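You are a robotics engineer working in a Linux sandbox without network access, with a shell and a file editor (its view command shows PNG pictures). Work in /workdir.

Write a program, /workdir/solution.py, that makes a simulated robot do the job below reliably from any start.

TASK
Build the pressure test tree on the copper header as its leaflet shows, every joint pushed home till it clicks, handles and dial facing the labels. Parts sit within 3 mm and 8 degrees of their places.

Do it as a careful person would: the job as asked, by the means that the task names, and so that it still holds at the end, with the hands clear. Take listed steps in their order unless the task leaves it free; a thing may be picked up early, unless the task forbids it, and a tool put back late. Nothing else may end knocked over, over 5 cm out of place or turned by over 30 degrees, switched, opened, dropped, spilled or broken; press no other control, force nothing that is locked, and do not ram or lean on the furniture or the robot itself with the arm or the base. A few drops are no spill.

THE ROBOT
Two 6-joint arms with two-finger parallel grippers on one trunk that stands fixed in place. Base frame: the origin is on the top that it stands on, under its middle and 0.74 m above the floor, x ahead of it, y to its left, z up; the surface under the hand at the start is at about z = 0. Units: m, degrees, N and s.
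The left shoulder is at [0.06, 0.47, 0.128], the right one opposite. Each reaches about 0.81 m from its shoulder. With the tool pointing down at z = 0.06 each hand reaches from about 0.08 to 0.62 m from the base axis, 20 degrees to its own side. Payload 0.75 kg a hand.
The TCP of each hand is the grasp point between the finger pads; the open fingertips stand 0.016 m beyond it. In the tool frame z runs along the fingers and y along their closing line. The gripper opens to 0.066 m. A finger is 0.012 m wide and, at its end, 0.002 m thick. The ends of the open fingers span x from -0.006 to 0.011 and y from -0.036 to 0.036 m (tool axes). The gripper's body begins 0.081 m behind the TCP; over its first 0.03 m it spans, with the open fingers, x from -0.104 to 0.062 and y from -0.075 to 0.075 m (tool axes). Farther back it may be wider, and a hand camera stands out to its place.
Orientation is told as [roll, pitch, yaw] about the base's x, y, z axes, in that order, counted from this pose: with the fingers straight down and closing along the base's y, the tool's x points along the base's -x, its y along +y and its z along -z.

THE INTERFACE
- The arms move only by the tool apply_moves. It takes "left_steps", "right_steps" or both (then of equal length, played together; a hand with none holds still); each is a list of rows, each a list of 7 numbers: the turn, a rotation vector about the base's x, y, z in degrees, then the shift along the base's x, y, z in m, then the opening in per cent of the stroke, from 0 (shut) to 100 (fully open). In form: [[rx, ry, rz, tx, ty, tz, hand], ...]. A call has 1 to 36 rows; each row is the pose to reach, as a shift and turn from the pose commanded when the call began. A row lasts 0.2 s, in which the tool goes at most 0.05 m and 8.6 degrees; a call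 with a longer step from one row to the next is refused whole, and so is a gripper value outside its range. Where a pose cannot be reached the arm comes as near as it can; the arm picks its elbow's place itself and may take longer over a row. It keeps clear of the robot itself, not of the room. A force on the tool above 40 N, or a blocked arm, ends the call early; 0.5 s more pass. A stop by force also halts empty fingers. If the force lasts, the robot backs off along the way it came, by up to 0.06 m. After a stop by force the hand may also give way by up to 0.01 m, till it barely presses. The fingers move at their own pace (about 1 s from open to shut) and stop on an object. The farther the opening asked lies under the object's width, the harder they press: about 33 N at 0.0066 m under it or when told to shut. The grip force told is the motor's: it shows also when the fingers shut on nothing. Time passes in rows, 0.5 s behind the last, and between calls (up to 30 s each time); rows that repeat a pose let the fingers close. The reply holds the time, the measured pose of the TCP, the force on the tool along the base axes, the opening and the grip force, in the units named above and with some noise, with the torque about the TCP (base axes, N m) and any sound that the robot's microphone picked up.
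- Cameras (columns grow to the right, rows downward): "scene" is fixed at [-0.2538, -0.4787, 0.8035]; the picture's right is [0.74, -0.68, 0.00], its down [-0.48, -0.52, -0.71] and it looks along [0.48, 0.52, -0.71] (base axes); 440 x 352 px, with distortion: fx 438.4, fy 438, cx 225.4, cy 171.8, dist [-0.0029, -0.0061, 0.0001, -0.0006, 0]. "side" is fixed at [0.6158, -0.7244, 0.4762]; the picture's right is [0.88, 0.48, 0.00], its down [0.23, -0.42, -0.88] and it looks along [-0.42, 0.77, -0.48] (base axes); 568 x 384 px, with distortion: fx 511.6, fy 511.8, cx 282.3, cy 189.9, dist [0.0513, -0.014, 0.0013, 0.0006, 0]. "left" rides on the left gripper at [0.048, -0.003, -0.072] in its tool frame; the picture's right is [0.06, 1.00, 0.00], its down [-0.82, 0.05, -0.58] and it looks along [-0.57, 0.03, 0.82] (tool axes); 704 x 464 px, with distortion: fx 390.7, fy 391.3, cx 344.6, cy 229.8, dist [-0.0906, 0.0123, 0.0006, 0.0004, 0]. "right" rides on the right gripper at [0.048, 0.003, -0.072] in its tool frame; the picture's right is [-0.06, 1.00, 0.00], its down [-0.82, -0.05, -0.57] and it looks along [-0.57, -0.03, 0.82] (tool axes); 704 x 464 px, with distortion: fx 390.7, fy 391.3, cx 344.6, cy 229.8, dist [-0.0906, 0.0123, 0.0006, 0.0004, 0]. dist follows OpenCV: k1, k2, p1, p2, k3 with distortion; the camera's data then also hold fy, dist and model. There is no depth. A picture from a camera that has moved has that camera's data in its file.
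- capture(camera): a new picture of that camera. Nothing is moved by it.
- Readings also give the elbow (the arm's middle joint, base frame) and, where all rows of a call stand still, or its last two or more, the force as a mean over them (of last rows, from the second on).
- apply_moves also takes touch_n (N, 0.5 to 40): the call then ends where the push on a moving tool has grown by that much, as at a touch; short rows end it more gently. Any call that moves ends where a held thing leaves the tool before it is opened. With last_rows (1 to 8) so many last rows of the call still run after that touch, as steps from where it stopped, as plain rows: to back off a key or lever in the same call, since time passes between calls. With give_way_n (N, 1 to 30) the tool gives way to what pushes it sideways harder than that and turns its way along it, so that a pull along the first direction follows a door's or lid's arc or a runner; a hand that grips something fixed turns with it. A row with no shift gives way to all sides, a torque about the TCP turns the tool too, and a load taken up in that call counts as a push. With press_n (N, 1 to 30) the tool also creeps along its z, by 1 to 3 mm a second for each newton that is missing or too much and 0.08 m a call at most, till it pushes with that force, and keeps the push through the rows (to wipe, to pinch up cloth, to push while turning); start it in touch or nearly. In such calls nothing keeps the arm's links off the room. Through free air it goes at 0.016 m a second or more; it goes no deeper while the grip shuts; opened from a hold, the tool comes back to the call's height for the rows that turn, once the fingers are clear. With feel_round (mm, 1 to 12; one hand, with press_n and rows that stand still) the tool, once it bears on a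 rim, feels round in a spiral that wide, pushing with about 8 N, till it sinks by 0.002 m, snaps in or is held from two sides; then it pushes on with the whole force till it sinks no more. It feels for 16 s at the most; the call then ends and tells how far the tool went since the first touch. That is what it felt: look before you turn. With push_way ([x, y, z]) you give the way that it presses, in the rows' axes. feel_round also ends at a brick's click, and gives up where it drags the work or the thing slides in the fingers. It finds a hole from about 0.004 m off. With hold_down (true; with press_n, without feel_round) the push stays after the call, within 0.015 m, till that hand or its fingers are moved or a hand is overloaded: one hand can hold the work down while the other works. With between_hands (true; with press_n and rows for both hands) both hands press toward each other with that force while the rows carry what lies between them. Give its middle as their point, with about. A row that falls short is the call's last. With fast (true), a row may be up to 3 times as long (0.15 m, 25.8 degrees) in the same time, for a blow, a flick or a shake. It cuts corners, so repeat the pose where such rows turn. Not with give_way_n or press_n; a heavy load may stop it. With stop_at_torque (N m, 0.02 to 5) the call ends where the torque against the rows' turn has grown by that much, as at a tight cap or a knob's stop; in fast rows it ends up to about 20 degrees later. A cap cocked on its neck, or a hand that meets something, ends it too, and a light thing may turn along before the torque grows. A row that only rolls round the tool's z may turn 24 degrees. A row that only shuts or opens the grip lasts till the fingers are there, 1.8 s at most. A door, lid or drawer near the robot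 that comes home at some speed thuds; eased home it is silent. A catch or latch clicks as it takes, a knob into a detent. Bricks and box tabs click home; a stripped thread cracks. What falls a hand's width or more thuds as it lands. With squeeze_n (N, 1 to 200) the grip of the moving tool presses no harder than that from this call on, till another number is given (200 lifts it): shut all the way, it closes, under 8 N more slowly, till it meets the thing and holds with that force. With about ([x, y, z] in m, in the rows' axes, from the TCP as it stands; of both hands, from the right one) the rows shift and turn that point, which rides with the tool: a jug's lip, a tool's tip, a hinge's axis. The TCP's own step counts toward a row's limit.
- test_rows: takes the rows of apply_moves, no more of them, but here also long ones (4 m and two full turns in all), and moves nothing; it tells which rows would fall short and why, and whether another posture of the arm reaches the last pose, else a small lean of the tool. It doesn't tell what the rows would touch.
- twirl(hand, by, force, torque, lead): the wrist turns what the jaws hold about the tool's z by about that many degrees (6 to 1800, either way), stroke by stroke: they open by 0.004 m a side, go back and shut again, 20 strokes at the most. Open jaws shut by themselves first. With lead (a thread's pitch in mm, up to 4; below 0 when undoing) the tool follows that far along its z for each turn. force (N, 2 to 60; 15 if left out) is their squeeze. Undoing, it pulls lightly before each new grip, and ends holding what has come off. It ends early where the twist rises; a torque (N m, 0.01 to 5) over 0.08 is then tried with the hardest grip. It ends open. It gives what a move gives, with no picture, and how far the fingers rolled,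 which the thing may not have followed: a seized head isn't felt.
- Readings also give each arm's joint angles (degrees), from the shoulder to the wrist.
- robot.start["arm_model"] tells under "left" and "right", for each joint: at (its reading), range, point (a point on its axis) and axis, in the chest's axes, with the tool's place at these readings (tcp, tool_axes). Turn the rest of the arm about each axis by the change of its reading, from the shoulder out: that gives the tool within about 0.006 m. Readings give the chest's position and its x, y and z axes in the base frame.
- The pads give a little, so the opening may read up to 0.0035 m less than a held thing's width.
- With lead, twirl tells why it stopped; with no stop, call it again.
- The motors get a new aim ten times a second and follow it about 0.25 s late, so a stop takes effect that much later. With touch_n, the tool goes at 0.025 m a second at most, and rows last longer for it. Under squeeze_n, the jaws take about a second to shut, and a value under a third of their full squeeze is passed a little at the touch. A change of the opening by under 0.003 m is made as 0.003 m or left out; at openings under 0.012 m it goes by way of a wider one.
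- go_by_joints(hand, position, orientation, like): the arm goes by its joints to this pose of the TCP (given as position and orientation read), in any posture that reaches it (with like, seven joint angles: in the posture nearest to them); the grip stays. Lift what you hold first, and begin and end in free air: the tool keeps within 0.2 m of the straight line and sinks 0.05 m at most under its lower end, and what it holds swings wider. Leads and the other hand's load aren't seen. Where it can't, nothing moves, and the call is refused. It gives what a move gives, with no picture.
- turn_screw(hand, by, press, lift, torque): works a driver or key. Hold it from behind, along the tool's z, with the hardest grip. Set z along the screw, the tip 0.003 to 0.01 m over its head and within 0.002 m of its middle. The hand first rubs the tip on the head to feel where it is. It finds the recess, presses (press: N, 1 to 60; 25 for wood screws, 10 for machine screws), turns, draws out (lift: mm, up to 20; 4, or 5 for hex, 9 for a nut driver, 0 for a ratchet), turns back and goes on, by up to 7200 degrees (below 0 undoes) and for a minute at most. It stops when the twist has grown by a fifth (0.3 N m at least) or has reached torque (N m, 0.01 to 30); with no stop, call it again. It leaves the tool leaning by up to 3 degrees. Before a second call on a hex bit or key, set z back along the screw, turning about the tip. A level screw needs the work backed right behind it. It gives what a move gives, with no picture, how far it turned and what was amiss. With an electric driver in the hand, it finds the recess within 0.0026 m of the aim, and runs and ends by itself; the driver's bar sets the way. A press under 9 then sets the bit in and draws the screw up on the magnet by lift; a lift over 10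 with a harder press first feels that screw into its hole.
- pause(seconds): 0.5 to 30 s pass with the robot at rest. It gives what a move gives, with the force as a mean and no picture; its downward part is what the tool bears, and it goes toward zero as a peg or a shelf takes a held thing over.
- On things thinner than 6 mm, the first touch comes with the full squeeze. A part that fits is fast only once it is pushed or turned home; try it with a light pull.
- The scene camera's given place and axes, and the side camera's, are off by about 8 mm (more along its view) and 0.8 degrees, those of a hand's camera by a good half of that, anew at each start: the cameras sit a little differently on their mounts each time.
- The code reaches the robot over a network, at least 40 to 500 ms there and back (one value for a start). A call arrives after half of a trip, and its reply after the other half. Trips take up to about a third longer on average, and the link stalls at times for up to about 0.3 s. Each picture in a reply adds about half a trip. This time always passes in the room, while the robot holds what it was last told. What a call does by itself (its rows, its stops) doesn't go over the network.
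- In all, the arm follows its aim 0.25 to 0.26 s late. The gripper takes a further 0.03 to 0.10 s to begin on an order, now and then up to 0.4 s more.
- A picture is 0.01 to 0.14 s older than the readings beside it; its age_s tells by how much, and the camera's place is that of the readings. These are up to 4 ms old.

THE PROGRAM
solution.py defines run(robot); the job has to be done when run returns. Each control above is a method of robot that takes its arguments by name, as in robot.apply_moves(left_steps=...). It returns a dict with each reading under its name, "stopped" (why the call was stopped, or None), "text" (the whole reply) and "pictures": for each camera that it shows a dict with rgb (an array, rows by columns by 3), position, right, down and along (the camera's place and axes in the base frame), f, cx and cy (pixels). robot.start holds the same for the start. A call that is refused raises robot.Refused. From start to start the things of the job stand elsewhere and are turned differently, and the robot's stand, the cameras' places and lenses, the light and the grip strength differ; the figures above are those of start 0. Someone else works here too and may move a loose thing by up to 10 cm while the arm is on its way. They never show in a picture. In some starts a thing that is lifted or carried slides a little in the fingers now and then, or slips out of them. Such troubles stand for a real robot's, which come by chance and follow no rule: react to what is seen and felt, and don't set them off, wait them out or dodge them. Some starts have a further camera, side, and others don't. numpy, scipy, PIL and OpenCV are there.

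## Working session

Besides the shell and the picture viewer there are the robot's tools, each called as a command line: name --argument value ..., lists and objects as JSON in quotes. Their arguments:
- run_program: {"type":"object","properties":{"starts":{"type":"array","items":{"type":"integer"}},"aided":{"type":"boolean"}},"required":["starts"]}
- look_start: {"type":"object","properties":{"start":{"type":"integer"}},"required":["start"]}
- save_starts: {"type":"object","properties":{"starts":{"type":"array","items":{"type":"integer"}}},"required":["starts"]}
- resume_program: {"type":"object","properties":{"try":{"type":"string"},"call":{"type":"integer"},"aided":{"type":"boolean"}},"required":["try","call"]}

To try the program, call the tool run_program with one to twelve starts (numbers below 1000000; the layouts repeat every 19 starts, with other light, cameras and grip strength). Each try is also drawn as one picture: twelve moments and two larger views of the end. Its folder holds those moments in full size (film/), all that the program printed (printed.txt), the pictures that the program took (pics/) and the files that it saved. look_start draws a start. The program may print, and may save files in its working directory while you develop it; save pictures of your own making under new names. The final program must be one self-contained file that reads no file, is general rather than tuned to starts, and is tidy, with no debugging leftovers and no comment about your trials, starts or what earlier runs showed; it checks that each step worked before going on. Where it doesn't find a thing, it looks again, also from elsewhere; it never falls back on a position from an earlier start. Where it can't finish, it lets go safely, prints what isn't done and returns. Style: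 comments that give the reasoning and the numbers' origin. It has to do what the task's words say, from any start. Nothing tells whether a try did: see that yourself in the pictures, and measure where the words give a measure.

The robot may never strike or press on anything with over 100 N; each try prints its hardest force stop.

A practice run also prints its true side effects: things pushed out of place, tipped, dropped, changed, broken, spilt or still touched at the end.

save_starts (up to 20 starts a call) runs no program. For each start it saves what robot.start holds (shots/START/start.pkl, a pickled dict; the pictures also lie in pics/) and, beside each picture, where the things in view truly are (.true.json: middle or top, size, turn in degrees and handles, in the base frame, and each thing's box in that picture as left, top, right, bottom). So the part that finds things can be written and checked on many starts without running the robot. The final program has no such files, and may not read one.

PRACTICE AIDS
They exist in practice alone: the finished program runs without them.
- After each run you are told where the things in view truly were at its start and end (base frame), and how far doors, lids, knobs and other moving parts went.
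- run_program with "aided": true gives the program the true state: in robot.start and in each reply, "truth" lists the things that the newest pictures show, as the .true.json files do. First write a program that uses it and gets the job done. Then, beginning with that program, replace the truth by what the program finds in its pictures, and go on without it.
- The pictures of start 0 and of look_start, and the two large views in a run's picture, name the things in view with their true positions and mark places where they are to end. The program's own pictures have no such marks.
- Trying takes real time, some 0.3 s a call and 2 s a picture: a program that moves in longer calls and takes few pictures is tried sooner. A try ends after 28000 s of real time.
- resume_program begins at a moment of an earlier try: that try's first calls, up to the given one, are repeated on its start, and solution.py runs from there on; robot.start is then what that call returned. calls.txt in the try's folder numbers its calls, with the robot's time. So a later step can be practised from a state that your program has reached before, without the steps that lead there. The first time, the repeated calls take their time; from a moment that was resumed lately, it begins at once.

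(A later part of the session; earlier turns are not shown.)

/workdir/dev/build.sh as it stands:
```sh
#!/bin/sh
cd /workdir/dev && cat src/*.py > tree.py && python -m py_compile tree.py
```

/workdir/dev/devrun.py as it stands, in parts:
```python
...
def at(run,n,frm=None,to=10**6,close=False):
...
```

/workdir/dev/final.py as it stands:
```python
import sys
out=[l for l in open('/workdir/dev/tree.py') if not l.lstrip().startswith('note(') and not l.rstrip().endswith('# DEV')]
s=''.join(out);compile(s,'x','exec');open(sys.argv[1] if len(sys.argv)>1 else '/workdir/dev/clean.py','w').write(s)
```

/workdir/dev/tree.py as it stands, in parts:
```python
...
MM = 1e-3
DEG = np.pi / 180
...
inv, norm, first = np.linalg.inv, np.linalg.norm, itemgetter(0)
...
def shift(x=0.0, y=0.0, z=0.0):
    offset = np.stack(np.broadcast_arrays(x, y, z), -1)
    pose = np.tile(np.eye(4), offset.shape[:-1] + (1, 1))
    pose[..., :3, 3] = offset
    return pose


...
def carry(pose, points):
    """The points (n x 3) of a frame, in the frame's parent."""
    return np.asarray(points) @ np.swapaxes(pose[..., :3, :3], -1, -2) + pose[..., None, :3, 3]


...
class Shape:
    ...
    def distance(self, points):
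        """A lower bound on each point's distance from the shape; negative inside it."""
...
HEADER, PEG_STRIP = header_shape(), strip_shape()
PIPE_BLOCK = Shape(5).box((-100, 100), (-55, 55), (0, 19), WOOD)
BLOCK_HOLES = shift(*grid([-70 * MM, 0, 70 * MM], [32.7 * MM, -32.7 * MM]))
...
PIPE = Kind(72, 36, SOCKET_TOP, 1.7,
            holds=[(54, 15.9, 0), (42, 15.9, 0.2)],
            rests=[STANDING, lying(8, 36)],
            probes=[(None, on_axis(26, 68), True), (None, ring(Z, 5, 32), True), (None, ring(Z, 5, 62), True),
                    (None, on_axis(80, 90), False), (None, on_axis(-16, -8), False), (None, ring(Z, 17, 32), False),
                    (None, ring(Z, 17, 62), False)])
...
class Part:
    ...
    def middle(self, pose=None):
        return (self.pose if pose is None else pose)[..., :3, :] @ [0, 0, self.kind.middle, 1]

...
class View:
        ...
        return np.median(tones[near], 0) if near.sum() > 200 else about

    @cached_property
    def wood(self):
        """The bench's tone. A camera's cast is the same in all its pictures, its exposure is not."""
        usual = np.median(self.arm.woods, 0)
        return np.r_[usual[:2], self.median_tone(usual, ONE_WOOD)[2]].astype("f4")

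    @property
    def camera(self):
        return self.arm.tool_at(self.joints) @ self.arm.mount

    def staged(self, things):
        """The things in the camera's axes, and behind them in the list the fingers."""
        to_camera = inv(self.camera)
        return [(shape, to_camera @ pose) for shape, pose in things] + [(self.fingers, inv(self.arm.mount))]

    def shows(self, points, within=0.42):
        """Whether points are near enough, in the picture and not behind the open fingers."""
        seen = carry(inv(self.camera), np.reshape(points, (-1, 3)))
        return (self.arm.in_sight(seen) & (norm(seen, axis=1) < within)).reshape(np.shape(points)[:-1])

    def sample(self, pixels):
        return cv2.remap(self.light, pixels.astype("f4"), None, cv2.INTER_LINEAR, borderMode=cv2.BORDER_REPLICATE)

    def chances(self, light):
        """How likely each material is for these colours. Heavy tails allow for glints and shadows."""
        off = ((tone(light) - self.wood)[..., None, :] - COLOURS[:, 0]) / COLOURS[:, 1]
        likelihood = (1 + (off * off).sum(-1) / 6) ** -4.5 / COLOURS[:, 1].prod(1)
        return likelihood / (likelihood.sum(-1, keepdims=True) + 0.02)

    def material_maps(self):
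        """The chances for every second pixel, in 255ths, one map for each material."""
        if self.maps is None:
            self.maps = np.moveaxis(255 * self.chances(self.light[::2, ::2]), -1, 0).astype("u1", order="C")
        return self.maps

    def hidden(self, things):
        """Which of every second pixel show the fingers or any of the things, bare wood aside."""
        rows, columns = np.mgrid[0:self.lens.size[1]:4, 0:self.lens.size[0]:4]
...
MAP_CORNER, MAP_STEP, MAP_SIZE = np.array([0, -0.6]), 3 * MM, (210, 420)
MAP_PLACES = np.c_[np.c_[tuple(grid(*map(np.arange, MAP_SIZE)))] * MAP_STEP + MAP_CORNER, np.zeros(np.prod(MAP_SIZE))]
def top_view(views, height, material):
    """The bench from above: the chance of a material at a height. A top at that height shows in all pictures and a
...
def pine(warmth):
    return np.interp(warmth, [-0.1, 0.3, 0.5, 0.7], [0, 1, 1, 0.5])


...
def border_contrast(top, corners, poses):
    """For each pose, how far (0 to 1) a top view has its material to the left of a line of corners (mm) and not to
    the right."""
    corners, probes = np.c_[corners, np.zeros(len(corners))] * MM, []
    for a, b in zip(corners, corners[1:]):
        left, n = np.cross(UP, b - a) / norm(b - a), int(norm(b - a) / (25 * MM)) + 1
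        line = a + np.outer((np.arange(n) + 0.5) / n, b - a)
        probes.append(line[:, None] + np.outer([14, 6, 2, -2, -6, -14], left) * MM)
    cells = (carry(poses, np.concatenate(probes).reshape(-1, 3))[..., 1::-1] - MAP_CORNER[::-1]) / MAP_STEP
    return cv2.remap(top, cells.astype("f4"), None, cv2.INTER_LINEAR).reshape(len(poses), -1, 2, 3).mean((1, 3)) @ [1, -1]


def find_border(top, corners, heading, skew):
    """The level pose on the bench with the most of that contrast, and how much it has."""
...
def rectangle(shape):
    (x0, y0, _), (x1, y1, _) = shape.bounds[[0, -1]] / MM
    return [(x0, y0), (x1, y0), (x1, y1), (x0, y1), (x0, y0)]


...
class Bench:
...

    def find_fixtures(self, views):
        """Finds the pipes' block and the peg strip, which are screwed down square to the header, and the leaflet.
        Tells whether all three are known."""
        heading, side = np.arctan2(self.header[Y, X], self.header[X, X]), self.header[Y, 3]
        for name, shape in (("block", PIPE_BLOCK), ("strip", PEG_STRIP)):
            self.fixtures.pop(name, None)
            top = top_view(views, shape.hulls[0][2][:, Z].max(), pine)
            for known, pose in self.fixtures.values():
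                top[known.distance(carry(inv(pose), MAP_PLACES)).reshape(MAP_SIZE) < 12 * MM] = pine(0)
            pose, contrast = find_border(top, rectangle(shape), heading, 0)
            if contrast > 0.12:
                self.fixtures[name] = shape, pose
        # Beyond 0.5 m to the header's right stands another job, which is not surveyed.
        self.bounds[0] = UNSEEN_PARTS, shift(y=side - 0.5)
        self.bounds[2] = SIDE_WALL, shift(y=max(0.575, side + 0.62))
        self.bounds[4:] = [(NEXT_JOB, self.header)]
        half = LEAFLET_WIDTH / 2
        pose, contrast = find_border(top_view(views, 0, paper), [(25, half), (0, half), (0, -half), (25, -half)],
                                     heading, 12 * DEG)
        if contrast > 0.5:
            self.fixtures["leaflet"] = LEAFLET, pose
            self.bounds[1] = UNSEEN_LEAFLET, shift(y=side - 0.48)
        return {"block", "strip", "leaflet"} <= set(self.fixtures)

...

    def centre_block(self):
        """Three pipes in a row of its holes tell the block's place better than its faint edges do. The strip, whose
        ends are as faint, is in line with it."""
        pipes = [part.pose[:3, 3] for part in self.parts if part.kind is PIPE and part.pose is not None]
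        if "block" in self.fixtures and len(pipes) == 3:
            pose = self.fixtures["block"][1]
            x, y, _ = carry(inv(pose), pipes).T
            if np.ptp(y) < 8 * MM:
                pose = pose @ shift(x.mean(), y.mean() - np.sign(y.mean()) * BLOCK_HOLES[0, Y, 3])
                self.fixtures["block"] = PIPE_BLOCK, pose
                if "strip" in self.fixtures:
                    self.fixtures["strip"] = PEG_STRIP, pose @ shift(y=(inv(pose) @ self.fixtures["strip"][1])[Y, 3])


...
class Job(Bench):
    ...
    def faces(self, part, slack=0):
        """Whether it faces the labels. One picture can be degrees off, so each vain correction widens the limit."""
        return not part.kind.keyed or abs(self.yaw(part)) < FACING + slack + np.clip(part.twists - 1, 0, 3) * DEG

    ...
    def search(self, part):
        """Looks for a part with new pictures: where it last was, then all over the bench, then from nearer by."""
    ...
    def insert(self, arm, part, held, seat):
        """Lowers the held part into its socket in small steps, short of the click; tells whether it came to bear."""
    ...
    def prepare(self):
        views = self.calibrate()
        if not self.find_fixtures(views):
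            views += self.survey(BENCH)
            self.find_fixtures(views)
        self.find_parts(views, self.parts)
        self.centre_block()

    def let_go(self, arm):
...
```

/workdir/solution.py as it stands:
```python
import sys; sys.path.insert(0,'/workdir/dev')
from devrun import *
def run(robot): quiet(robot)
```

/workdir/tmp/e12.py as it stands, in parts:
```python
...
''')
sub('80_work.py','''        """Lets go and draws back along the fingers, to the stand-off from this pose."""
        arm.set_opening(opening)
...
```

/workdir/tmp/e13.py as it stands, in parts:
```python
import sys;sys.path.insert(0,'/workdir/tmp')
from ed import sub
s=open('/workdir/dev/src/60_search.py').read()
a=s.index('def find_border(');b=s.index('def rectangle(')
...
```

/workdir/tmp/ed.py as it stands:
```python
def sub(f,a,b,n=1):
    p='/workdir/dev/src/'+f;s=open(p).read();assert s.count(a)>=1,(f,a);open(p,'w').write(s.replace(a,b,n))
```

```bash
cd /workdir; export OMP_NUM_THREADS=1 OPENBLAS_NUM_THREADS=1; cat > tmp/e14.py <<'EOF'
import sys;sys.path.insert(0,'/workdir/tmp')
from ed import sub
s=open('/workdir/dev/src/70_job.py').read()
a=s.index('    def find_fixtures(');b=s.index('        # Beyond 0.5 m')
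s=s[:a]+'''    @property
    def heading(self):
        return np.arctan2(self.header[Y, X], self.header[X, X])

    def pine_view(self, views, board):
        """The top view in which a board's upper face shows, with the known fixtures blanked out."""
        top = top_view(views, board.hulls[0][2][:, Z].max(), pine)
        for known, pose in self.fixtures.values():
            top[known.distance(carry(inv(pose), MAP_PLACES)).reshape(MAP_SIZE) < 12 * MM] = pine(0)
        return top

    def find_board(self, views, name, board):
        """The pipes' block and the peg strip are screwed down square to the header."""
        self.fixtures.pop(name, None)
        pose, contrast = find_border(self.pine_view(views, board), rectangle(board), self.heading, 0)
        if contrast > 0.12:
            self.fixtures[name] = board, pose

    def find_fixtures(self, views):
        """Finds the block, the strip and the leaflet; tells whether all three are known."""
        self.find_board(views, "block", PIPE_BLOCK)
        self.find_board(views, "strip", PEG_STRIP)
        side = self.header[Y, 3]
'''+s[b:]
s=s.replace('''                                     heading, 12 * DEG)''','''                                     self.heading, 12 * DEG)''')
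a=s.index('    def centre_block(')
s=s[:a]+'''    def centre_block(self, views, pipes):
        """The three pipes in its holes tell the block's place better than its faint edges do, which then only have to
        tell in which of its two rows they stand. The strip, whose ends are as faint, is in line with it."""
        x, y, _ = carry(inv(self.header), [pipe.middle() for pipe in pipes]).T
        if np.ptp(y) > 8 * MM:
            return
        for name in ("block", "strip"):
            self.fixtures.pop(name, None)
        poses = self.header @ shift(x.mean(), y.mean() + BLOCK_HOLES[:2, Y, 3])
        block = poses[border_contrast(self.pine_view(views, PIPE_BLOCK), rectangle(PIPE_BLOCK), poses).argmax()]
        self.fixtures["block"] = PIPE_BLOCK, block
        self.find_board(views, "strip", PEG_STRIP)
        if "strip" in self.fixtures:
            self.fixtures["strip"] = PEG_STRIP, block @ shift(y=(inv(block) @ self.fixtures["strip"][1])[Y, 3])


'''
open('/workdir/dev/src/70_job.py','w').write(s)
sub('80_work.py','''        self.centre_block()
''','''        pipes = [part for part in self.parts if part.kind is PIPE]
        for pipe in pipes:
            if pipe.pose is None:
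                self.search(pipe)
        self.centre_block(views, pipes)
''')
sub('60_search.py','''    return cv2.remap(top, cells.astype("f4"), None, cv2.INTER_LINEAR).reshape(len(poses), -1, 2, 3).mean((1, 3)) @ [1, -1]
''','''    values = cv2.remap(top, cells.astype("f4"), None, cv2.INTER_LINEAR)
    return values.reshape(len(poses), -1, 2, 3).mean((1, 3)) @ [1, -1]
''')
EOF
python tmp/e14.py; sh dev/build.sh; awk 'length>120' dev/tree.py | grep -v "note(\|# DEV"; cat > tmp/v7.py <<'EOF'
import sys,glob,os,re,time;sys.path.insert(0,'/workdir/dev')
from devrun import *
for d in sorted(sum((glob.glob('runs/'+p) for p in sys.argv[1:]),[])):
    run=os.path.basename(d)
    n=int(re.search(r'== prepared: call (\d+)',open(d+'/log.txt').read())[1])
    job,views,truth=at(run,n,frm=0,to=n);views=views[2:]
    for a in job.arms: a.woods=a.woods[-sum(v.arm is a for v in views)-1:]
    job.fixtures={k:v for k,v in job.fixtures.items() if k in('trunk','header')};ok=job.find_fixtures(views)
    job.centre_block(views,job.parts[:3])
    print(run,ok,len(job.bounds),[((inv(job.header)@job.fixtures[k][1])[:2,3]/MM).round().tolist() for k in('block','strip')],end='; ')
EOF
python tmp/v7.py '040_*' '039_*' '034_*'
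```

```text
034_start36 True 5 [[-10.0, -225.0], [-10.0, 203.0]]; 034_start37 True 5 [[-10.0, -225.0], [-10.0, 203.0]]; 034_start38 True 5 [[-10.0, -225.0], [-10.0, 203.0]]; 034_start39 True 5 [[-10.0, -225.0], [-10.0, 202.0]]; 034_start40 True 5 [[-10.0, -225.0], [-10.0, 200.0]]; 034_start41 True 5 [[-10.0, -225.0], [-10.0, 202.0]]; 034_start42 True 5 [[-10.0, -225.0], [-10.0, 203.0]]; 034_start43 True 5 [[-10.0, -225.0], [-10.0, 200.0]]; 034_start44 True 5 [[-10.0, -224.0], [-10.0, 199.0]]; 034_start45 True 5 [[-10.0, -225.0], [-10.0, 198.0]]; 034_start46 True 5 [[-10.0, -225.0], [-10.0, 202.0]]; 034_start47 True 5 [[-10.0, -225.0], [-10.0, 203.0]]; 039_start41 True 5 [[-10.0, -224.0], [-10.0, 203.0]]; 039_start42 True 5 [[-10.0, -225.0], [-10.0, 204.0]]; 039_start48 True 5 [[-10.0, -225.0], [-10.0, 204.0]]; 039_start49 True 5 [[-10.0, -225.0], [-10.0, 202.0]]; 039_start50 True 5 [[-10.0, -225.0], [-10.0, 202.0]]; 039_start51 True 5 [[-10.0, -224.0], [-10.0, 201.0]]; 039_start52 True 5 [[-10.0, -225.0], [-10.0, 201.0]]; 039_start53 True 5 [[-10.0, -225.0], [-10.0, 202.0]]; 039_start54 True 5 [[-10.0, -225.0], [-10.0, 201.0]]; 039_start55 True 5 [[-10.0, -225.0], [-10.0, 201.0]]; 039_start56 True 5 [[-10.0, -225.0], [-10.0, 204.0]]; 039_start57 True 5 [[-10.0, -225.0], [-10.0, 202.0]]; 040_start51 True 5 [[-10.0, -225.0], [-10.0, 200.0]]; 040_start56 True 5 [[-10.0, -225.0], [-10.0, 203.0]]; 040_start58 True 5 [[-10.0, -224.0], [-10.0, 199.0]]; 040_start59 True 5 [[-10.0, -225.0], [-10.0, 196.0]]; 040_start60 True 5 [[-10.0, -226.0], [-10.0, 199.0]]; 040_start61 True 5 [[-10.0, -225.0], [-10.0, 202.0]]; 040_start62 True 5 [[-10.0, -225.0], [-10.0, 201.0]]; 040_start63 True 5 [[-10.0, -225.0], [-10.0, 203.0]]; 040_start64 True 5 [[-10.0, -225.0], [-10.0, 205.0]]; 040_start65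 True 5 [[-10.0, -225.0], [-10.0, 201.0]]; 
```

```bash
cd /workdir; export OMP_NUM_THREADS=1 OPENBLAS_NUM_THREADS=1; sh dev/build.sh && python dev/final.py solution.py && cp solution.py tmp/solution_041.py; wc -l solution.py; awk 'length>120' solution.py; grep -n -i "note\b\|DEV\|log\b\|truth\|start [0-9]\|open(" solution.py; python - <<'EOF'
import ast,collections,re
s=open('/workdir/solution.py').read();t=ast.parse(s)
names=collections.Counter(re.findall(r'[A-Za-z_]\w*',s))
defs=set()
for n in ast.walk(t):
    if isinstance(n,(ast.FunctionDef,ast.ClassDef)): defs.add(n.name)
    elif isinstance(n,ast.Name) and isinstance(n.ctx,ast.Store): defs.add(n.id)
    elif isinstance(n,ast.Attribute) and isinstance(n.ctx,ast.Store): defs.add(n.attr)
    elif isinstance(n,ast.alias): defs.add(n.asname or n.name)
print([d for d in defs if names[d]<2])
for f in ast.walk(t):
    if isinstance(f,ast.FunctionDef):
        st={n.id for n in ast.walk(f) if isinstance(n,ast.Name) and isinstance(n.ctx,ast.Store)}|{a.arg for a in f.args.args}
        ld={n.id for n in ast.walk(f) if isinstance(n,ast.Name) and isinstance(n.ctx,ast.Load)}
        if st-ld-{'_','self'}: print(f.name,st-ld-{'_','self'})
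EOF
```

```text
2181 solution.py
482:    red, green, blue = np.moveaxis(np.log(128 * light ** (1 / 2.2) + 6), -1, 0)
652:        match = np.exp(np.log(np.add(means, 1e-3)).mean()) if means else 0.0
[]
```

run_program --starts '[200,201,202,203,204,205,206,207,208,209,210,211]'

```text
start 200: the program ran to its end; ended at 1474 s after 792 calls; force stops 0; side effects: none; picture: runs/041_start200/film.png
truly, at the start (base frame, m): red riser pipe middle [0.29, -0.192, 0.036], turned -90.0 degrees; red push-fit valve middle [0.392, 0.317, 0.02], turned 36.0 degrees; hammer arrestor middle [0.191, 0.039, 0.013], turned 49.0 degrees; blue riser pipe middle [0.22, -0.192, 0.036], turned -90.0 degrees; blue push-fit valve middle [0.381, 0.155, 0.019], turned 131.0 degrees; test gauge middle [0.37, 0.034, 0.011], turned 20.0 degrees; white riser pipe middle [0.36, -0.192, 0.036], turned -90.0 degrees; white push-fit valve middle [0.121, 0.197, 0.017], turned 118.0 degrees; air fill nipple middle [0.396, -0.092, 0.011], turned -11.0 degrees; pressure test tree leaflet middle [0.578, -0.027, 0.133], turned -88.0 degrees; shower trim plate middle [0.285, -0.48, 0.017], turned -90.0 degrees; shower lever middle [0.43, -0.488, 0.018], turned 180.0 degrees
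truly, at the end (base frame, m): red riser pipe middle [0.3, 0.085, 0.083], turned -89.0 degrees; red push-fit valve middle [0.293, 0.085, 0.132], turned -91.0 degrees; hammer arrestor middle [0.3, 0.085, 0.195], turned 60.0 degrees; blue riser pipe middle [0.3, 0.0, 0.083], turned -34.0 degrees; blue push-fit valve middle [0.293, -0.001, 0.132], turned -89.0 degrees; test gauge middle [0.299, -0.002, 0.192], turned -90.0 degrees; white riser pipe middle [0.3, -0.085, 0.083], turned -91.0 degrees; white push-fit valve middle [0.293, -0.085, 0.132], turned -89.0 degrees; air fill nipple middle [0.299, -0.086, 0.18], turned 87.0 degrees; shower trim plate middle [0.285, -0.48, 0.017], turned -90.0 degrees; shower lever middle [0.43, -0.488, 0.018], turned 180.0 degrees; shower valve leaflet middle [0.589, -0.72, 0.133], turned -90.0 degrees
All nine parts have clicked home.

start 201: the program ran to its end; ended at 1417 s after 832 calls; force stops 0; side effects: none; picture: runs/041_start201/film.png
truly, at the start (base frame, m): red riser pipe middle [0.29, -0.142, 0.036], turned -90.0 degrees; red push-fit valve middle [0.266, 0.307, 0.019], turned -112.0 degrees; hammer arrestor middle [0.447, -0.204, 0.013], turned 12.0 degrees; blue riser pipe middle [0.22, -0.142, 0.036], turned -90.0 degrees; blue push-fit valve middle [0.197, 0.31, 0.017], turned -94.0 degrees; test gauge middle [0.417, 0.088, 0.011], turned 173.0 degrees; white riser pipe middle [0.36, -0.142, 0.036], turned -90.0 degrees; white push-fit valve middle [0.218, 0.105, 0.02], turned -11.0 degrees; air fill nipple middle [0.316, -0.283, 0.011], turned 17.0 degrees; pressure test tree leaflet middle [0.589, 0.05, 0.133], turned -90.0 degrees; shower trim plate middle [0.285, -0.43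, 0.017], turned -90.0 degrees; shower lever middle [0.43, -0.438, 0.018], turned 180.0 degrees
truly, at the end (base frame, m): red riser pipe middle [0.3, 0.135, 0.083], turned -92.0 degrees; red push-fit valve middle [0.293, 0.135, 0.132], turned -90.0 degrees; hammer arrestor middle [0.299, 0.136, 0.195], turned -123.0 degrees; blue riser pipe middle [0.3, 0.05, 0.083], turned -150.0 degrees; blue push-fit valve middle [0.293, 0.05, 0.132], turned -91.0 degrees; test gauge middle [0.299, 0.051, 0.192], turned -90.0 degrees; white riser pipe middle [0.3, -0.035, 0.083], turned -80.0 degrees; white push-fit valve middle [0.293, -0.036, 0.132], turned -89.0 degrees; air fill nipple middle [0.299, -0.037, 0.18], turned 111.0 degrees; shower trim plate middle [0.285, -0.43, 0.017], turned -90.0 degrees; shower lever middle [0.43, -0.438, 0.018], turned 180.0 degrees; shower valve leaflet middle [0.589, -0.67, 0.133], turned -90.0 degrees
The blue valve slipped out of the fingers.
All nine parts have clicked home.

start 202: the program ran to its end; ended at 1953 s after 1025 calls; force stops 0; side effects: none; picture: runs/041_start202/film.png
truly, at the start (base frame, m): red riser pipe middle [0.29, -0.192, 0.036], turned -90.0 degrees; red push-fit valve middle [0.342, 0.308, 0.017], turned 123.0 degrees; hammer arrestor middle [0.379, 0.041, 0.013], turned 147.0 degrees; blue riser pipe middle [0.22, -0.192, 0.036], turned -90.0 degrees; blue push-fit valve middle [0.215, 0.063, 0.029], turned 38.0 degrees; test gauge middle [0.178, -0.316, 0.011], turned -127.0 degrees; white riser pipe middle [0.36, -0.192, 0.036], turned -90.0 degrees; white push-fit valve middle [0.437, -0.066, 0.02], turned -47.0 degrees; air fill nipple middle [0.469, -0.202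, 0.011], turned 99.0 degrees; pressure test tree leaflet middle [0.564, 0.072, 0.133], turned -87.0 degrees; shower trim plate middle [0.285, -0.48, 0.017], turned -90.0 degrees; shower lever middle [0.43, -0.488, 0.018], turned 180.0 degrees
truly, at the end (base frame, m): red riser pipe middle [0.3, 0.085, 0.083], turned -111.0 degrees; red push-fit valve middle [0.293, 0.085, 0.132], turned -91.0 degrees; hammer arrestor middle [0.3, 0.085, 0.195], turned 64.0 degrees; blue riser pipe middle [0.3, 0.0, 0.083], turned -61.0 degrees; blue push-fit valve middle [0.293, 0.0, 0.132], turned -91.0 degrees; test gauge middle [0.299, 0.001, 0.192], turned -89.0 degrees; white riser pipe middle [0.3, -0.085, 0.083], turned -73.0 degrees; white push-fit valve middle [0.293, -0.085, 0.132], turned -89.0 degrees; air fill nipple middle [0.3, -0.085, 0.18], turned 99.0 degrees; shower trim plate middle [0.285, -0.48, 0.017], turned -90.0 degrees; shower lever middle [0.43, -0.488, 0.018], turned 180.0 degrees; shower valve leaflet middle [0.589, -0.72, 0.133], turned -90.0 degrees
All nine parts have clicked home.

start 203: the program ran to its end; ended at 1566 s after 824 calls; force stops 0; side effects: none; picture: runs/041_start203/film.png
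truly, at the start (base frame, m): red riser pipe middle [0.29, -0.092, 0.036], turned -90.0 degrees; red push-fit valve middle [0.423, 0.168, 0.02], turned 32.0 degrees; hammer arrestor middle [0.148, -0.208, 0.013], turned 145.0 degrees; blue riser pipe middle [0.22, -0.092, 0.036], turned -90.0 degrees; blue push-fit valve middle [0.409, 0.3, 0.019], turned 160.0 degrees; test gauge middle [0.3, -0.22, 0.011], turned -55.0 degrees; white riser pipe middle [0.36, -0.092, 0.036], turned -90.0 degrees; white push-fit valve middle [0.144, 0.276, 0.02], turned -93.0 degrees; air fill nipple middle [0.129, 0.121, 0.011], turned 30.0 degrees; pressure test tree leaflet middle [0.589, 0.1, 0.133], turned -90.0 degrees; shower trim plate middle [0.285, -0.38, 0.017], turned -90.0 degrees; shower lever middle [0.43, -0.387, 0.018], turned 180.0 degrees
truly, at the end (base frame, m): red riser pipe middle [0.3, 0.185, 0.083], turned -49.0 degrees; red push-fit valve middle [0.293, 0.185, 0.132], turned -91.0 degrees; hammer arrestor middle [0.3, 0.185, 0.195], turned -120.0 degrees; blue riser pipe middle [0.3, 0.1, 0.083], turned -60.0 degrees; blue push-fit valve middle [0.293, 0.1, 0.132], turned -91.0 degrees; test gauge middle [0.299, 0.1, 0.192], turned -91.0 degrees; white riser pipe middle [0.3, 0.015, 0.083], turned -148.0 degrees; white push-fit valve middle [0.293, 0.015, 0.132], turned -91.0 degrees; air fill nipple middle [0.3, 0.016, 0.18], turned 125.0 degrees; shower trim plate middle [0.285, -0.38, 0.017], turned -90.0 degrees; shower lever middle [0.43, -0.387, 0.018], turned 180.0 degrees; shower valve leaflet middle [0.589, -0.62, 0.133], turned -90.0 degrees; chrome sleeve middle [0.368, -0.8, 0.025], turned -90.0 degrees
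All nine parts have clicked home.

start 204: the program ran to its end; ended at 1521 s after 828 calls; force stops 0; side effects: none; picture: runs/041_start204/film.png
truly, at the start (base frame, m): red riser pipe middle [0.29, -0.242, 0.036], turned -90.0 degrees; red push-fit valve middle [0.455, -0.162, 0.02], turned -24.0 degrees; hammer arrestor middle [0.143, -0.245, 0.013], turned -179.0 degrees; blue riser pipe middle [0.22, -0.242, 0.036], turned -90.0 degrees; blue push-fit valve middle [0.397, 0.086, 0.02], turned -178.0 degrees; test gauge middle [0.418, -0.343, 0.011], turned 83.0 degrees; white riser pipe middle [0.36, -0.242, 0.036], turned -90.0 degrees; white push-fit valve middle [0.206, 0.063, 0.017], turned -46.0 degrees; air fill nipple middle [0.407, -0.041, 0.011], turned 144.0 degrees; pressure test tree leaflet middle [0.585, -0.053, 0.133], turned -91.0 degrees; shower trim plate middle [0.285, -0.53, 0.017], turned -90.0 degrees
truly, at the end (base frame, m): red riser pipe middle [0.3, 0.035, 0.083], turned -91.0 degrees; red push-fit valve middle [0.293, 0.035, 0.132], turned -91.0 degrees; hammer arrestor middle [0.299, 0.035, 0.195], turned -132.0 degrees; blue riser pipe middle [0.3, -0.05, 0.083], turned -54.0 degrees; blue push-fit valve middle [0.293, -0.05, 0.132], turned -90.0 degrees; test gauge middle [0.3, -0.051, 0.192], turned -90.0 degrees; white riser pipe middle [0.3, -0.135, 0.083], turned -13.0 degrees; white push-fit valve middle [0.293, -0.135, 0.132], turned -89.0 degrees; air fill nipple middle [0.299, -0.136, 0.18], turned -135.0 degrees; shower trim plate middle [0.285, -0.53, 0.017], turned -90.0 degrees; shower lever middle [0.43, -0.538, 0.018], turned 180.0 degrees
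All nine parts have clicked home.

start 205: the program ran to its end; ended at 1120 s after 695 calls; force stops 0; side effects: none; picture: runs/041_start205/film.png
truly, at the start (base frame, m): red riser pipe middle [0.29, -0.192, 0.036], turned -90.0 degrees; red push-fit valve middle [0.206, 0.259, 0.017], turned -48.0 degrees; hammer arrestor middle [0.424, 0.014, 0.013], turned 14.0 degrees; blue riser pipe middle [0.22, -0.192, 0.036], turned -90.0 degrees; blue push-fit valve middle [0.211, -0.099, 0.023], turned 162.0 degrees; test gauge middle [0.514, -0.306, 0.011], turned -11.0 degrees; white riser pipe middle [0.36, -0.192, 0.036], turned -90.0 degrees; white push-fit valve middle [0.17, 0.162, 0.021], turned -136.0 degrees; air fill nipple middle [0.405, -0.097, 0.011], turned 42.0 degrees; shower lever middle [0.43, -0.488, 0.018], turned 180.0 degrees; shower trim plate middle [0.285, -0.48, 0.017], turned -90.0 degrees; pressure test tree leaflet middle [0.568, 0.058, 0.133], turned -93.0 degrees
truly, at the end (base frame, m): red riser pipe middle [0.3, 0.085, 0.083], turned -91.0 degrees; red push-fit valve middle [0.293, 0.085, 0.132], turned -90.0 degrees; hammer arrestor middle [0.299, 0.085, 0.195], turned -150.0 degrees; blue riser pipe middle [0.3, 0.0, 0.083], turned -45.0 degrees; blue push-fit valve middle [0.293, 0.0, 0.132], turned -92.0 degrees; test gauge middle [0.299, 0.0, 0.192], turned -90.0 degrees; white riser pipe middle [0.3, -0.085, 0.083], turned -77.0 degrees; white push-fit valve middle [0.293, -0.085, 0.132], turned -90.0 degrees; air fill nipple middle [0.3, -0.085, 0.18], turned 95.0 degrees; shower trim plate middle [0.285, -0.48, 0.017], turned -90.0 degrees; shower lever middle [0.43, -0.488, 0.018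], turned 180.0 degrees; shower valve leaflet middle [0.589, -0.72, 0.133], turned -90.0 degrees
All nine parts have clicked home.

start 206: the program ran to its end; ended at 1660 s after 1007 calls; force stops 0; side effects: none; picture: runs/041_start206/film.png
truly, at the start (base frame, m): red riser pipe middle [0.29, -0.242, 0.036], turned -90.0 degrees; red push-fit valve middle [0.419, 0.117, 0.021], turned -13.0 degrees; hammer arrestor middle [0.167, -0.366, 0.013], turned 74.0 degrees; blue riser pipe middle [0.22, -0.242, 0.036], turned -90.0 degrees; blue push-fit valve middle [0.18, 0.141, 0.019], turned 6.0 degrees; test gauge middle [0.151, -0.244, 0.011], turned -22.0 degrees; white riser pipe middle [0.36, -0.242, 0.036], turned -90.0 degrees; white push-fit valve middle [0.153, -0.022, 0.02], turned 81.0 degrees; air fill nipple middle [0.323, -0.384, 0.011], turned -109.0 degrees; shower trim plate middle [0.285, -0.53, 0.017], turned -90.0 degrees; shower lever middle [0.43, -0.538, 0.018], turned 180.0 degrees
truly, at the end (base frame, m): red riser pipe middle [0.3, 0.035, 0.083], turned -69.0 degrees; red push-fit valve middle [0.294, 0.035, 0.132], turned -91.0 degrees; hammer arrestor middle [0.3, 0.036, 0.195], turned -139.0 degrees; blue riser pipe middle [0.3, -0.05, 0.083], turned 3.0 degrees; blue push-fit valve middle [0.293, -0.05, 0.132], turned -89.0 degrees; test gauge middle [0.299, -0.05, 0.192], turned -90.0 degrees; white riser pipe middle [0.3, -0.135, 0.083], turned -90.0 degrees; white push-fit valve middle [0.293, -0.135, 0.132], turned -89.0 degrees; air fill nipple middle [0.3, -0.135, 0.18], turned -130.0 degrees; shower trim plate middle [0.285, -0.53, 0.017], turned -90.0 degrees; shower lever middle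 [0.43, -0.538, 0.018], turned 180.0 degrees
All nine parts have clicked home.

start 207: the program ran to its end; ended at 1678 s after 946 calls; force stops 0; side effects: none; picture: runs/041_start207/film.png
truly, at the start (base frame, m): red riser pipe middle [0.29, -0.092, 0.036], turned -90.0 degrees; red push-fit valve middle [0.25, 0.433, 0.02], turned 58.0 degrees; hammer arrestor middle [0.13, -0.166, 0.013], turned 140.0 degrees; blue riser pipe middle [0.22, -0.092, 0.036], turned -90.0 degrees; blue push-fit valve middle [0.447, 0.067, 0.017], turned -33.0 degrees; test gauge middle [0.447, -0.229, 0.011], turned -129.0 degrees; white riser pipe middle [0.36, -0.092, 0.036], turned -90.0 degrees; white push-fit valve middle [0.323, 0.286, 0.029], turned 9.0 degrees; air fill nipple middle [0.158, 0.147, 0.011], turned -81.0 degrees; pressure test tree leaflet middle [0.569, 0.102, 0.133], turned -86.0 degrees; shower trim plate middle [0.285, -0.38, 0.017], turned -90.0 degrees; shower lever middle [0.43, -0.388, 0.018], turned 180.0 degrees
truly, at the end (base frame, m): red riser pipe middle [0.3, 0.185, 0.083], turned -103.0 degrees; red push-fit valve middle [0.293, 0.185, 0.132], turned -91.0 degrees; hammer arrestor middle [0.3, 0.185, 0.195], turned -105.0 degrees; blue riser pipe middle [0.3, 0.1, 0.083], turned -58.0 degrees; blue push-fit valve middle [0.293, 0.1, 0.132], turned -91.0 degrees; test gauge middle [0.3, 0.099, 0.192], turned -87.0 degrees; white riser pipe middle [0.3, 0.015, 0.083], turned -150.0 degrees; white push-fit valve middle [0.294, 0.015, 0.132], turned -92.0 degrees; air fill nipple middle [0.3, 0.015, 0.18], turned 75.0 degrees; shower trim plate middle [0.285, -0.38, 0.017], turned -90.0 degrees; shower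 lever middle [0.43, -0.388, 0.018], turned 180.0 degrees; shower valve leaflet middle [0.589, -0.62, 0.133], turned -90.0 degrees; chrome sleeve middle [0.368, -0.8, 0.025], turned -90.0 degrees
The white valve slipped out of the fingers.
All nine parts have clicked home.

start 208: the program ran to its end; ended at 1700 s after 854 calls; force stops 0; side effects: none; picture: runs/041_start208/film.png
truly, at the start (base frame, m): red riser pipe middle [0.29, -0.242, 0.036], turned -90.0 degrees; red push-fit valve middle [0.4, -0.07, 0.02], turned 138.0 degrees; hammer arrestor middle [0.429, -0.3, 0.013], turned -36.0 degrees; blue riser pipe middle [0.22, -0.242, 0.036], turned -90.0 degrees; blue push-fit valve middle [0.22, 0.078, 0.02], turned 1.0 degrees; test gauge middle [0.148, -0.079, 0.011], turned 162.0 degrees; white riser pipe middle [0.36, -0.242, 0.036], turned -90.0 degrees; white push-fit valve middle [0.373, 0.087, 0.021], turned 68.0 degrees; air fill nipple middle [0.166, -0.296, 0.011], turned 165.0 degrees; shower trim plate middle [0.285, -0.53, 0.017], turned -90.0 degrees; shower lever middle [0.43, -0.538, 0.018], turned 180.0 degrees
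truly, at the end (base frame, m): red riser pipe middle [0.3, 0.035, 0.083], turned -72.0 degrees; red push-fit valve middle [0.293, 0.035, 0.132], turned -91.0 degrees; hammer arrestor middle [0.299, 0.036, 0.195], turned -177.0 degrees; blue riser pipe middle [0.3, -0.05, 0.083], turned -96.0 degrees; blue push-fit valve middle [0.293, -0.05, 0.132], turned -91.0 degrees; test gauge middle [0.3, -0.051, 0.192], turned -90.0 degrees; white riser pipe middle [0.3, -0.135, 0.083], turned -61.0 degrees; white push-fit valve middle [0.293, -0.136, 0.132], turned -88.0 degrees; air fill nipple middle [0.299, -0.136, 0.18], turned 129.0 degrees; shower trim plate middle [0.285, -0.53, 0.017], turned -90.0 degrees; shower lever middle [0.43, -0.538, 0.018], turned 180.0 degrees
All nine parts have clicked home.

start 209: the program ran to its end; ended at 1749 s after 955 calls; force stops 0; side effects: none; picture: runs/041_start209/film.png
truly, at the start (base frame, m): red riser pipe middle [0.29, -0.192, 0.036], turned -90.0 degrees; red push-fit valve middle [0.185, 0.131, 0.017], turned 128.0 degrees; hammer arrestor middle [0.436, -0.226, 0.013], turned -33.0 degrees; blue riser pipe middle [0.22, -0.192, 0.036], turned -90.0 degrees; blue push-fit valve middle [0.146, 0.156, 0.017], turned 13.0 degrees; test gauge middle [0.09, -0.117, 0.011], turned 146.0 degrees; white riser pipe middle [0.36, -0.192, 0.036], turned -90.0 degrees; white push-fit valve middle [0.124, -0.061, 0.021], turned -158.0 degrees; air fill nipple middle [0.394, -0.055, 0.011], turned 58.0 degrees; pressure test tree leaflet middle [0.566, 0.058, 0.133], turned -88.0 degrees; shower trim plate middle [0.285, -0.48, 0.017], turned -90.0 degrees; shower lever middle [0.43, -0.488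, 0.018], turned 180.0 degrees
truly, at the end (base frame, m): red riser pipe middle [0.3, 0.085, 0.083], turned -88.0 degrees; red push-fit valve middle [0.294, 0.085, 0.132], turned -90.0 degrees; hammer arrestor middle [0.3, 0.085, 0.195], turned -25.0 degrees; blue riser pipe middle [0.3, 0.0, 0.083], turned -60.0 degrees; blue push-fit valve middle [0.293, 0.0, 0.132], turned -88.0 degrees; test gauge middle [0.3, 0.0, 0.192], turned -90.0 degrees; white riser pipe middle [0.3, -0.085, 0.083], turned -77.0 degrees; white push-fit valve middle [0.293, -0.085, 0.132], turned -88.0 degrees; air fill nipple middle [0.3, -0.085, 0.18], turned 3.0 degrees; shower trim plate middle [0.285, -0.48, 0.017], turned -90.0 degrees; shower lever middle [0.43, -0.488, 0.018], turned 180.0 degrees; shower valve leaflet middle [0.589, -0.72, 0.133], turned -90.0 degrees
The gauge slipped out of the fingers.
The nipple slipped out of the fingers.
The nipple slipped out of the fingers.
All nine parts have clicked home.

start 210: the program ran to its end; ended at 1442 s after 808 calls; force stops 0; side effects: none; picture: runs/041_start210/film.png
truly, at the start (base frame, m): red riser pipe middle [0.29, -0.092, 0.036], turned -90.0 degrees; red push-fit valve middle [0.21, 0.029, 0.017], turned -36.0 degrees; hammer arrestor middle [0.12, 0.081, 0.013], turned -141.0 degrees; blue riser pipe middle [0.22, -0.092, 0.036], turned -90.0 degrees; blue push-fit valve middle [0.428, 0.106, 0.02], turned 10.0 degrees; test gauge middle [0.281, -0.265, 0.011], turned 81.0 degrees; white riser pipe middle [0.36, -0.092, 0.036], turned -90.0 degrees; white push-fit valve middle [0.328, 0.381, 0.017], turned -173.0 degrees; air fill nipple middle [0.409, 0.002, 0.011], turned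 8.0 degrees; pressure test tree leaflet middle [0.575, 0.07, 0.133], turned -88.0 degrees; shower trim plate middle [0.285, -0.38, 0.017], turned -90.0 degrees; shower lever middle [0.43, -0.388, 0.018], turned 180.0 degrees
truly, at the end (base frame, m): red riser pipe middle [0.3, 0.185, 0.083], turned -107.0 degrees; red push-fit valve middle [0.294, 0.185, 0.132], turned -92.0 degrees; hammer arrestor middle [0.3, 0.186, 0.195], turned -147.0 degrees; blue riser pipe middle [0.3, 0.1, 0.083], turned -56.0 degrees; blue push-fit valve middle [0.293, 0.1, 0.132], turned -90.0 degrees; test gauge middle [0.3, 0.101, 0.192], turned -91.0 degrees; white riser pipe middle [0.3, 0.015, 0.083], turned -71.0 degrees; white push-fit valve middle [0.293, 0.015, 0.132], turned -90.0 degrees; air fill nipple middle [0.3, 0.016, 0.18], turned 111.0 degrees; shower trim plate middle [0.284, -0.384, 0.017], turned -89.0 degrees; shower lever middle [0.43, -0.388, 0.018], turned 180.0 degrees; shower valve leaflet middle [0.589, -0.62, 0.133], turned -90.0 degrees; chrome sleeve middle [0.368, -0.8, 0.025], turned -90.0 degrees
All nine parts have clicked home.

start 211: the program ran to its end; ended at 2066 s after 1099 calls; force stops 0; side effects: none; picture: runs/041_start211/film.png
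truly, at the start (base frame, m): red riser pipe middle [0.29, 0.008, 0.036], turned -90.0 degrees; red push-fit valve middle [0.399, 0.439, 0.02], turned -164.0 degrees; hammer arrestor middle [0.408, -0.128, 0.013], turned -176.0 degrees; blue riser pipe middle [0.22, 0.008, 0.036], turned -90.0 degrees; blue push-fit valve middle [0.078, 0.21, 0.02], turned 138.0 degrees; test gauge middle [0.168, 0.143, 0.011], turned -49.0 degrees; white riser pipe middle [0.36, 0.008, 0.036], turned -90.0 degrees; white push-fit valve middle [0.106, 0.278, 0.02], turned -169.0 degrees; air fill nipple middle [0.421, 0.088, 0.011], turned -44.0 degrees; pressure test tree leaflet middle [0.589, 0.2, 0.133], turned -90.0 degrees; shower trim plate middle [0.285, -0.28, 0.017], turned -90.0 degrees; shower lever middle [0.43, -0.287, 0.018], turned 180.0 degrees
truly, at the end (base frame, m): red riser pipe middle [0.3, 0.285, 0.083], turned -88.0 degrees; red push-fit valve middle [0.293, 0.285, 0.132], turned -89.0 degrees; hammer arrestor middle [0.3, 0.285, 0.195], turned 82.0 degrees; blue riser pipe middle [0.3, 0.2, 0.083], turned -87.0 degrees; blue push-fit valve middle [0.293, 0.2, 0.132], turned -91.0 degrees; test gauge middle [0.299, 0.2, 0.192], turned -92.0 degrees; white riser pipe middle [0.3, 0.115, 0.083], turned 43.0 degrees; white push-fit valve middle [0.293, 0.115, 0.132], turned -91.0 degrees; air fill nipple middle [0.3, 0.115, 0.18], turned 92.0 degrees; shower trim plate middle [0.285, -0.28, 0.017], turned -90.0 degrees; shower lever middle [0.43, -0.287, 0.018], turned 180.0 degrees; chrome sleeve middle [0.368, -0.7, 0.025], turned -90.0 degrees; shower valve leaflet middle [0.589, -0.52, 0.133], turned -90.0 degrees; pressure test tree leaflet middle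 [0.589, 0.2, 0.133], turned -90.0 degrees
All nine parts have clicked home.
```

View /workdir/runs/041_start209/film.png

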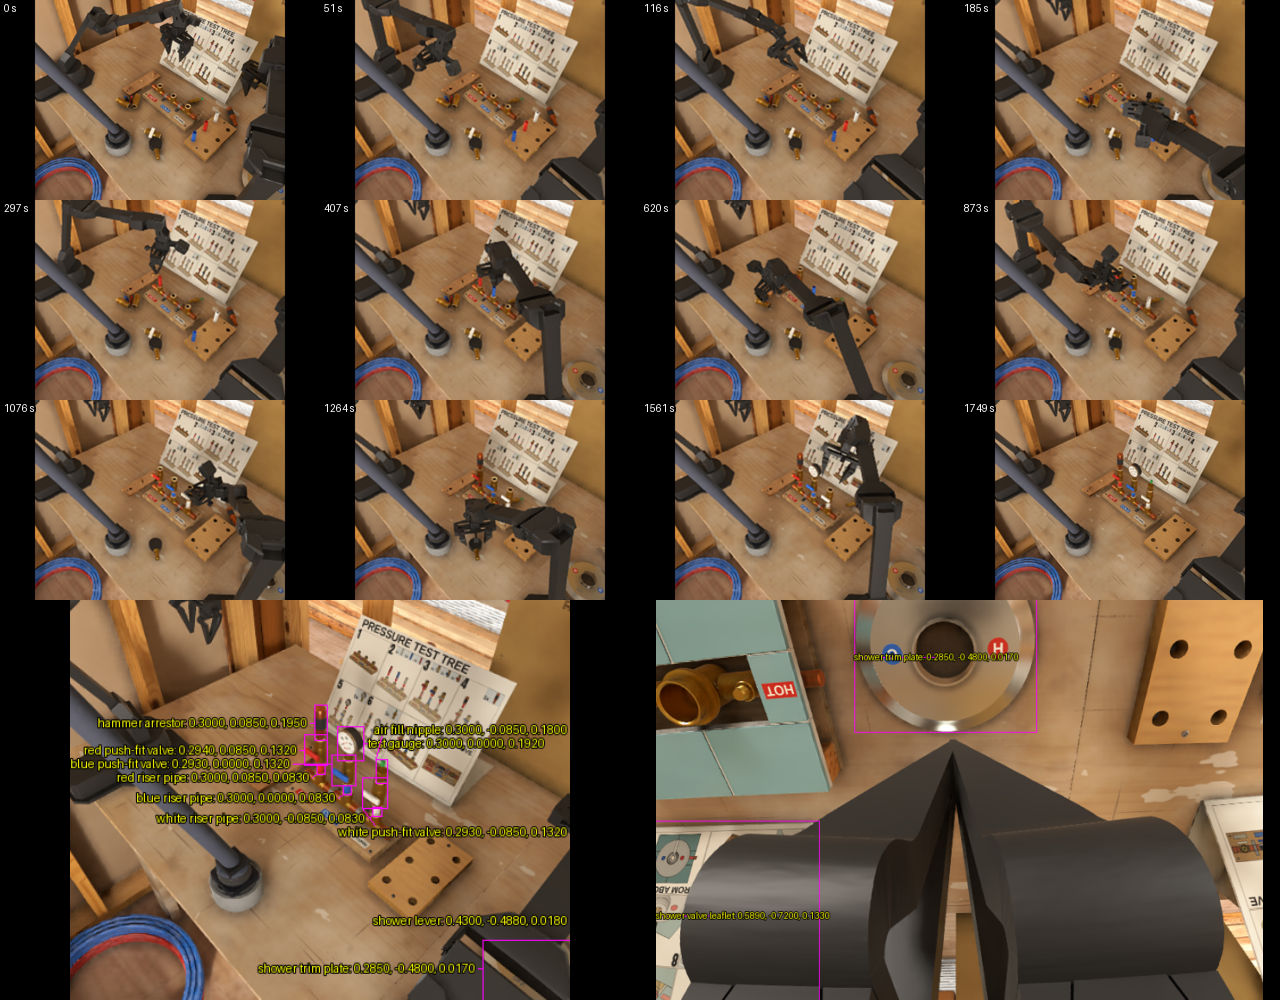

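```bash
cd /workdir; ls runs/041_start209; for s in 202 211; do grep -c "" runs/041_start$s/calls.txt; done; head -3 runs/041_start211/calls.txt | cut -c1-200; df -h /workdir | tail -1
```

```text
calls.txt
film
film.png
pics
printed.txt
solution.py
1025
1099
1 0.8 s apply_moves
2 1.1 s capture
3 2.1 s apply_moves
/dev/vda        252G   16G   66G  20% /
```

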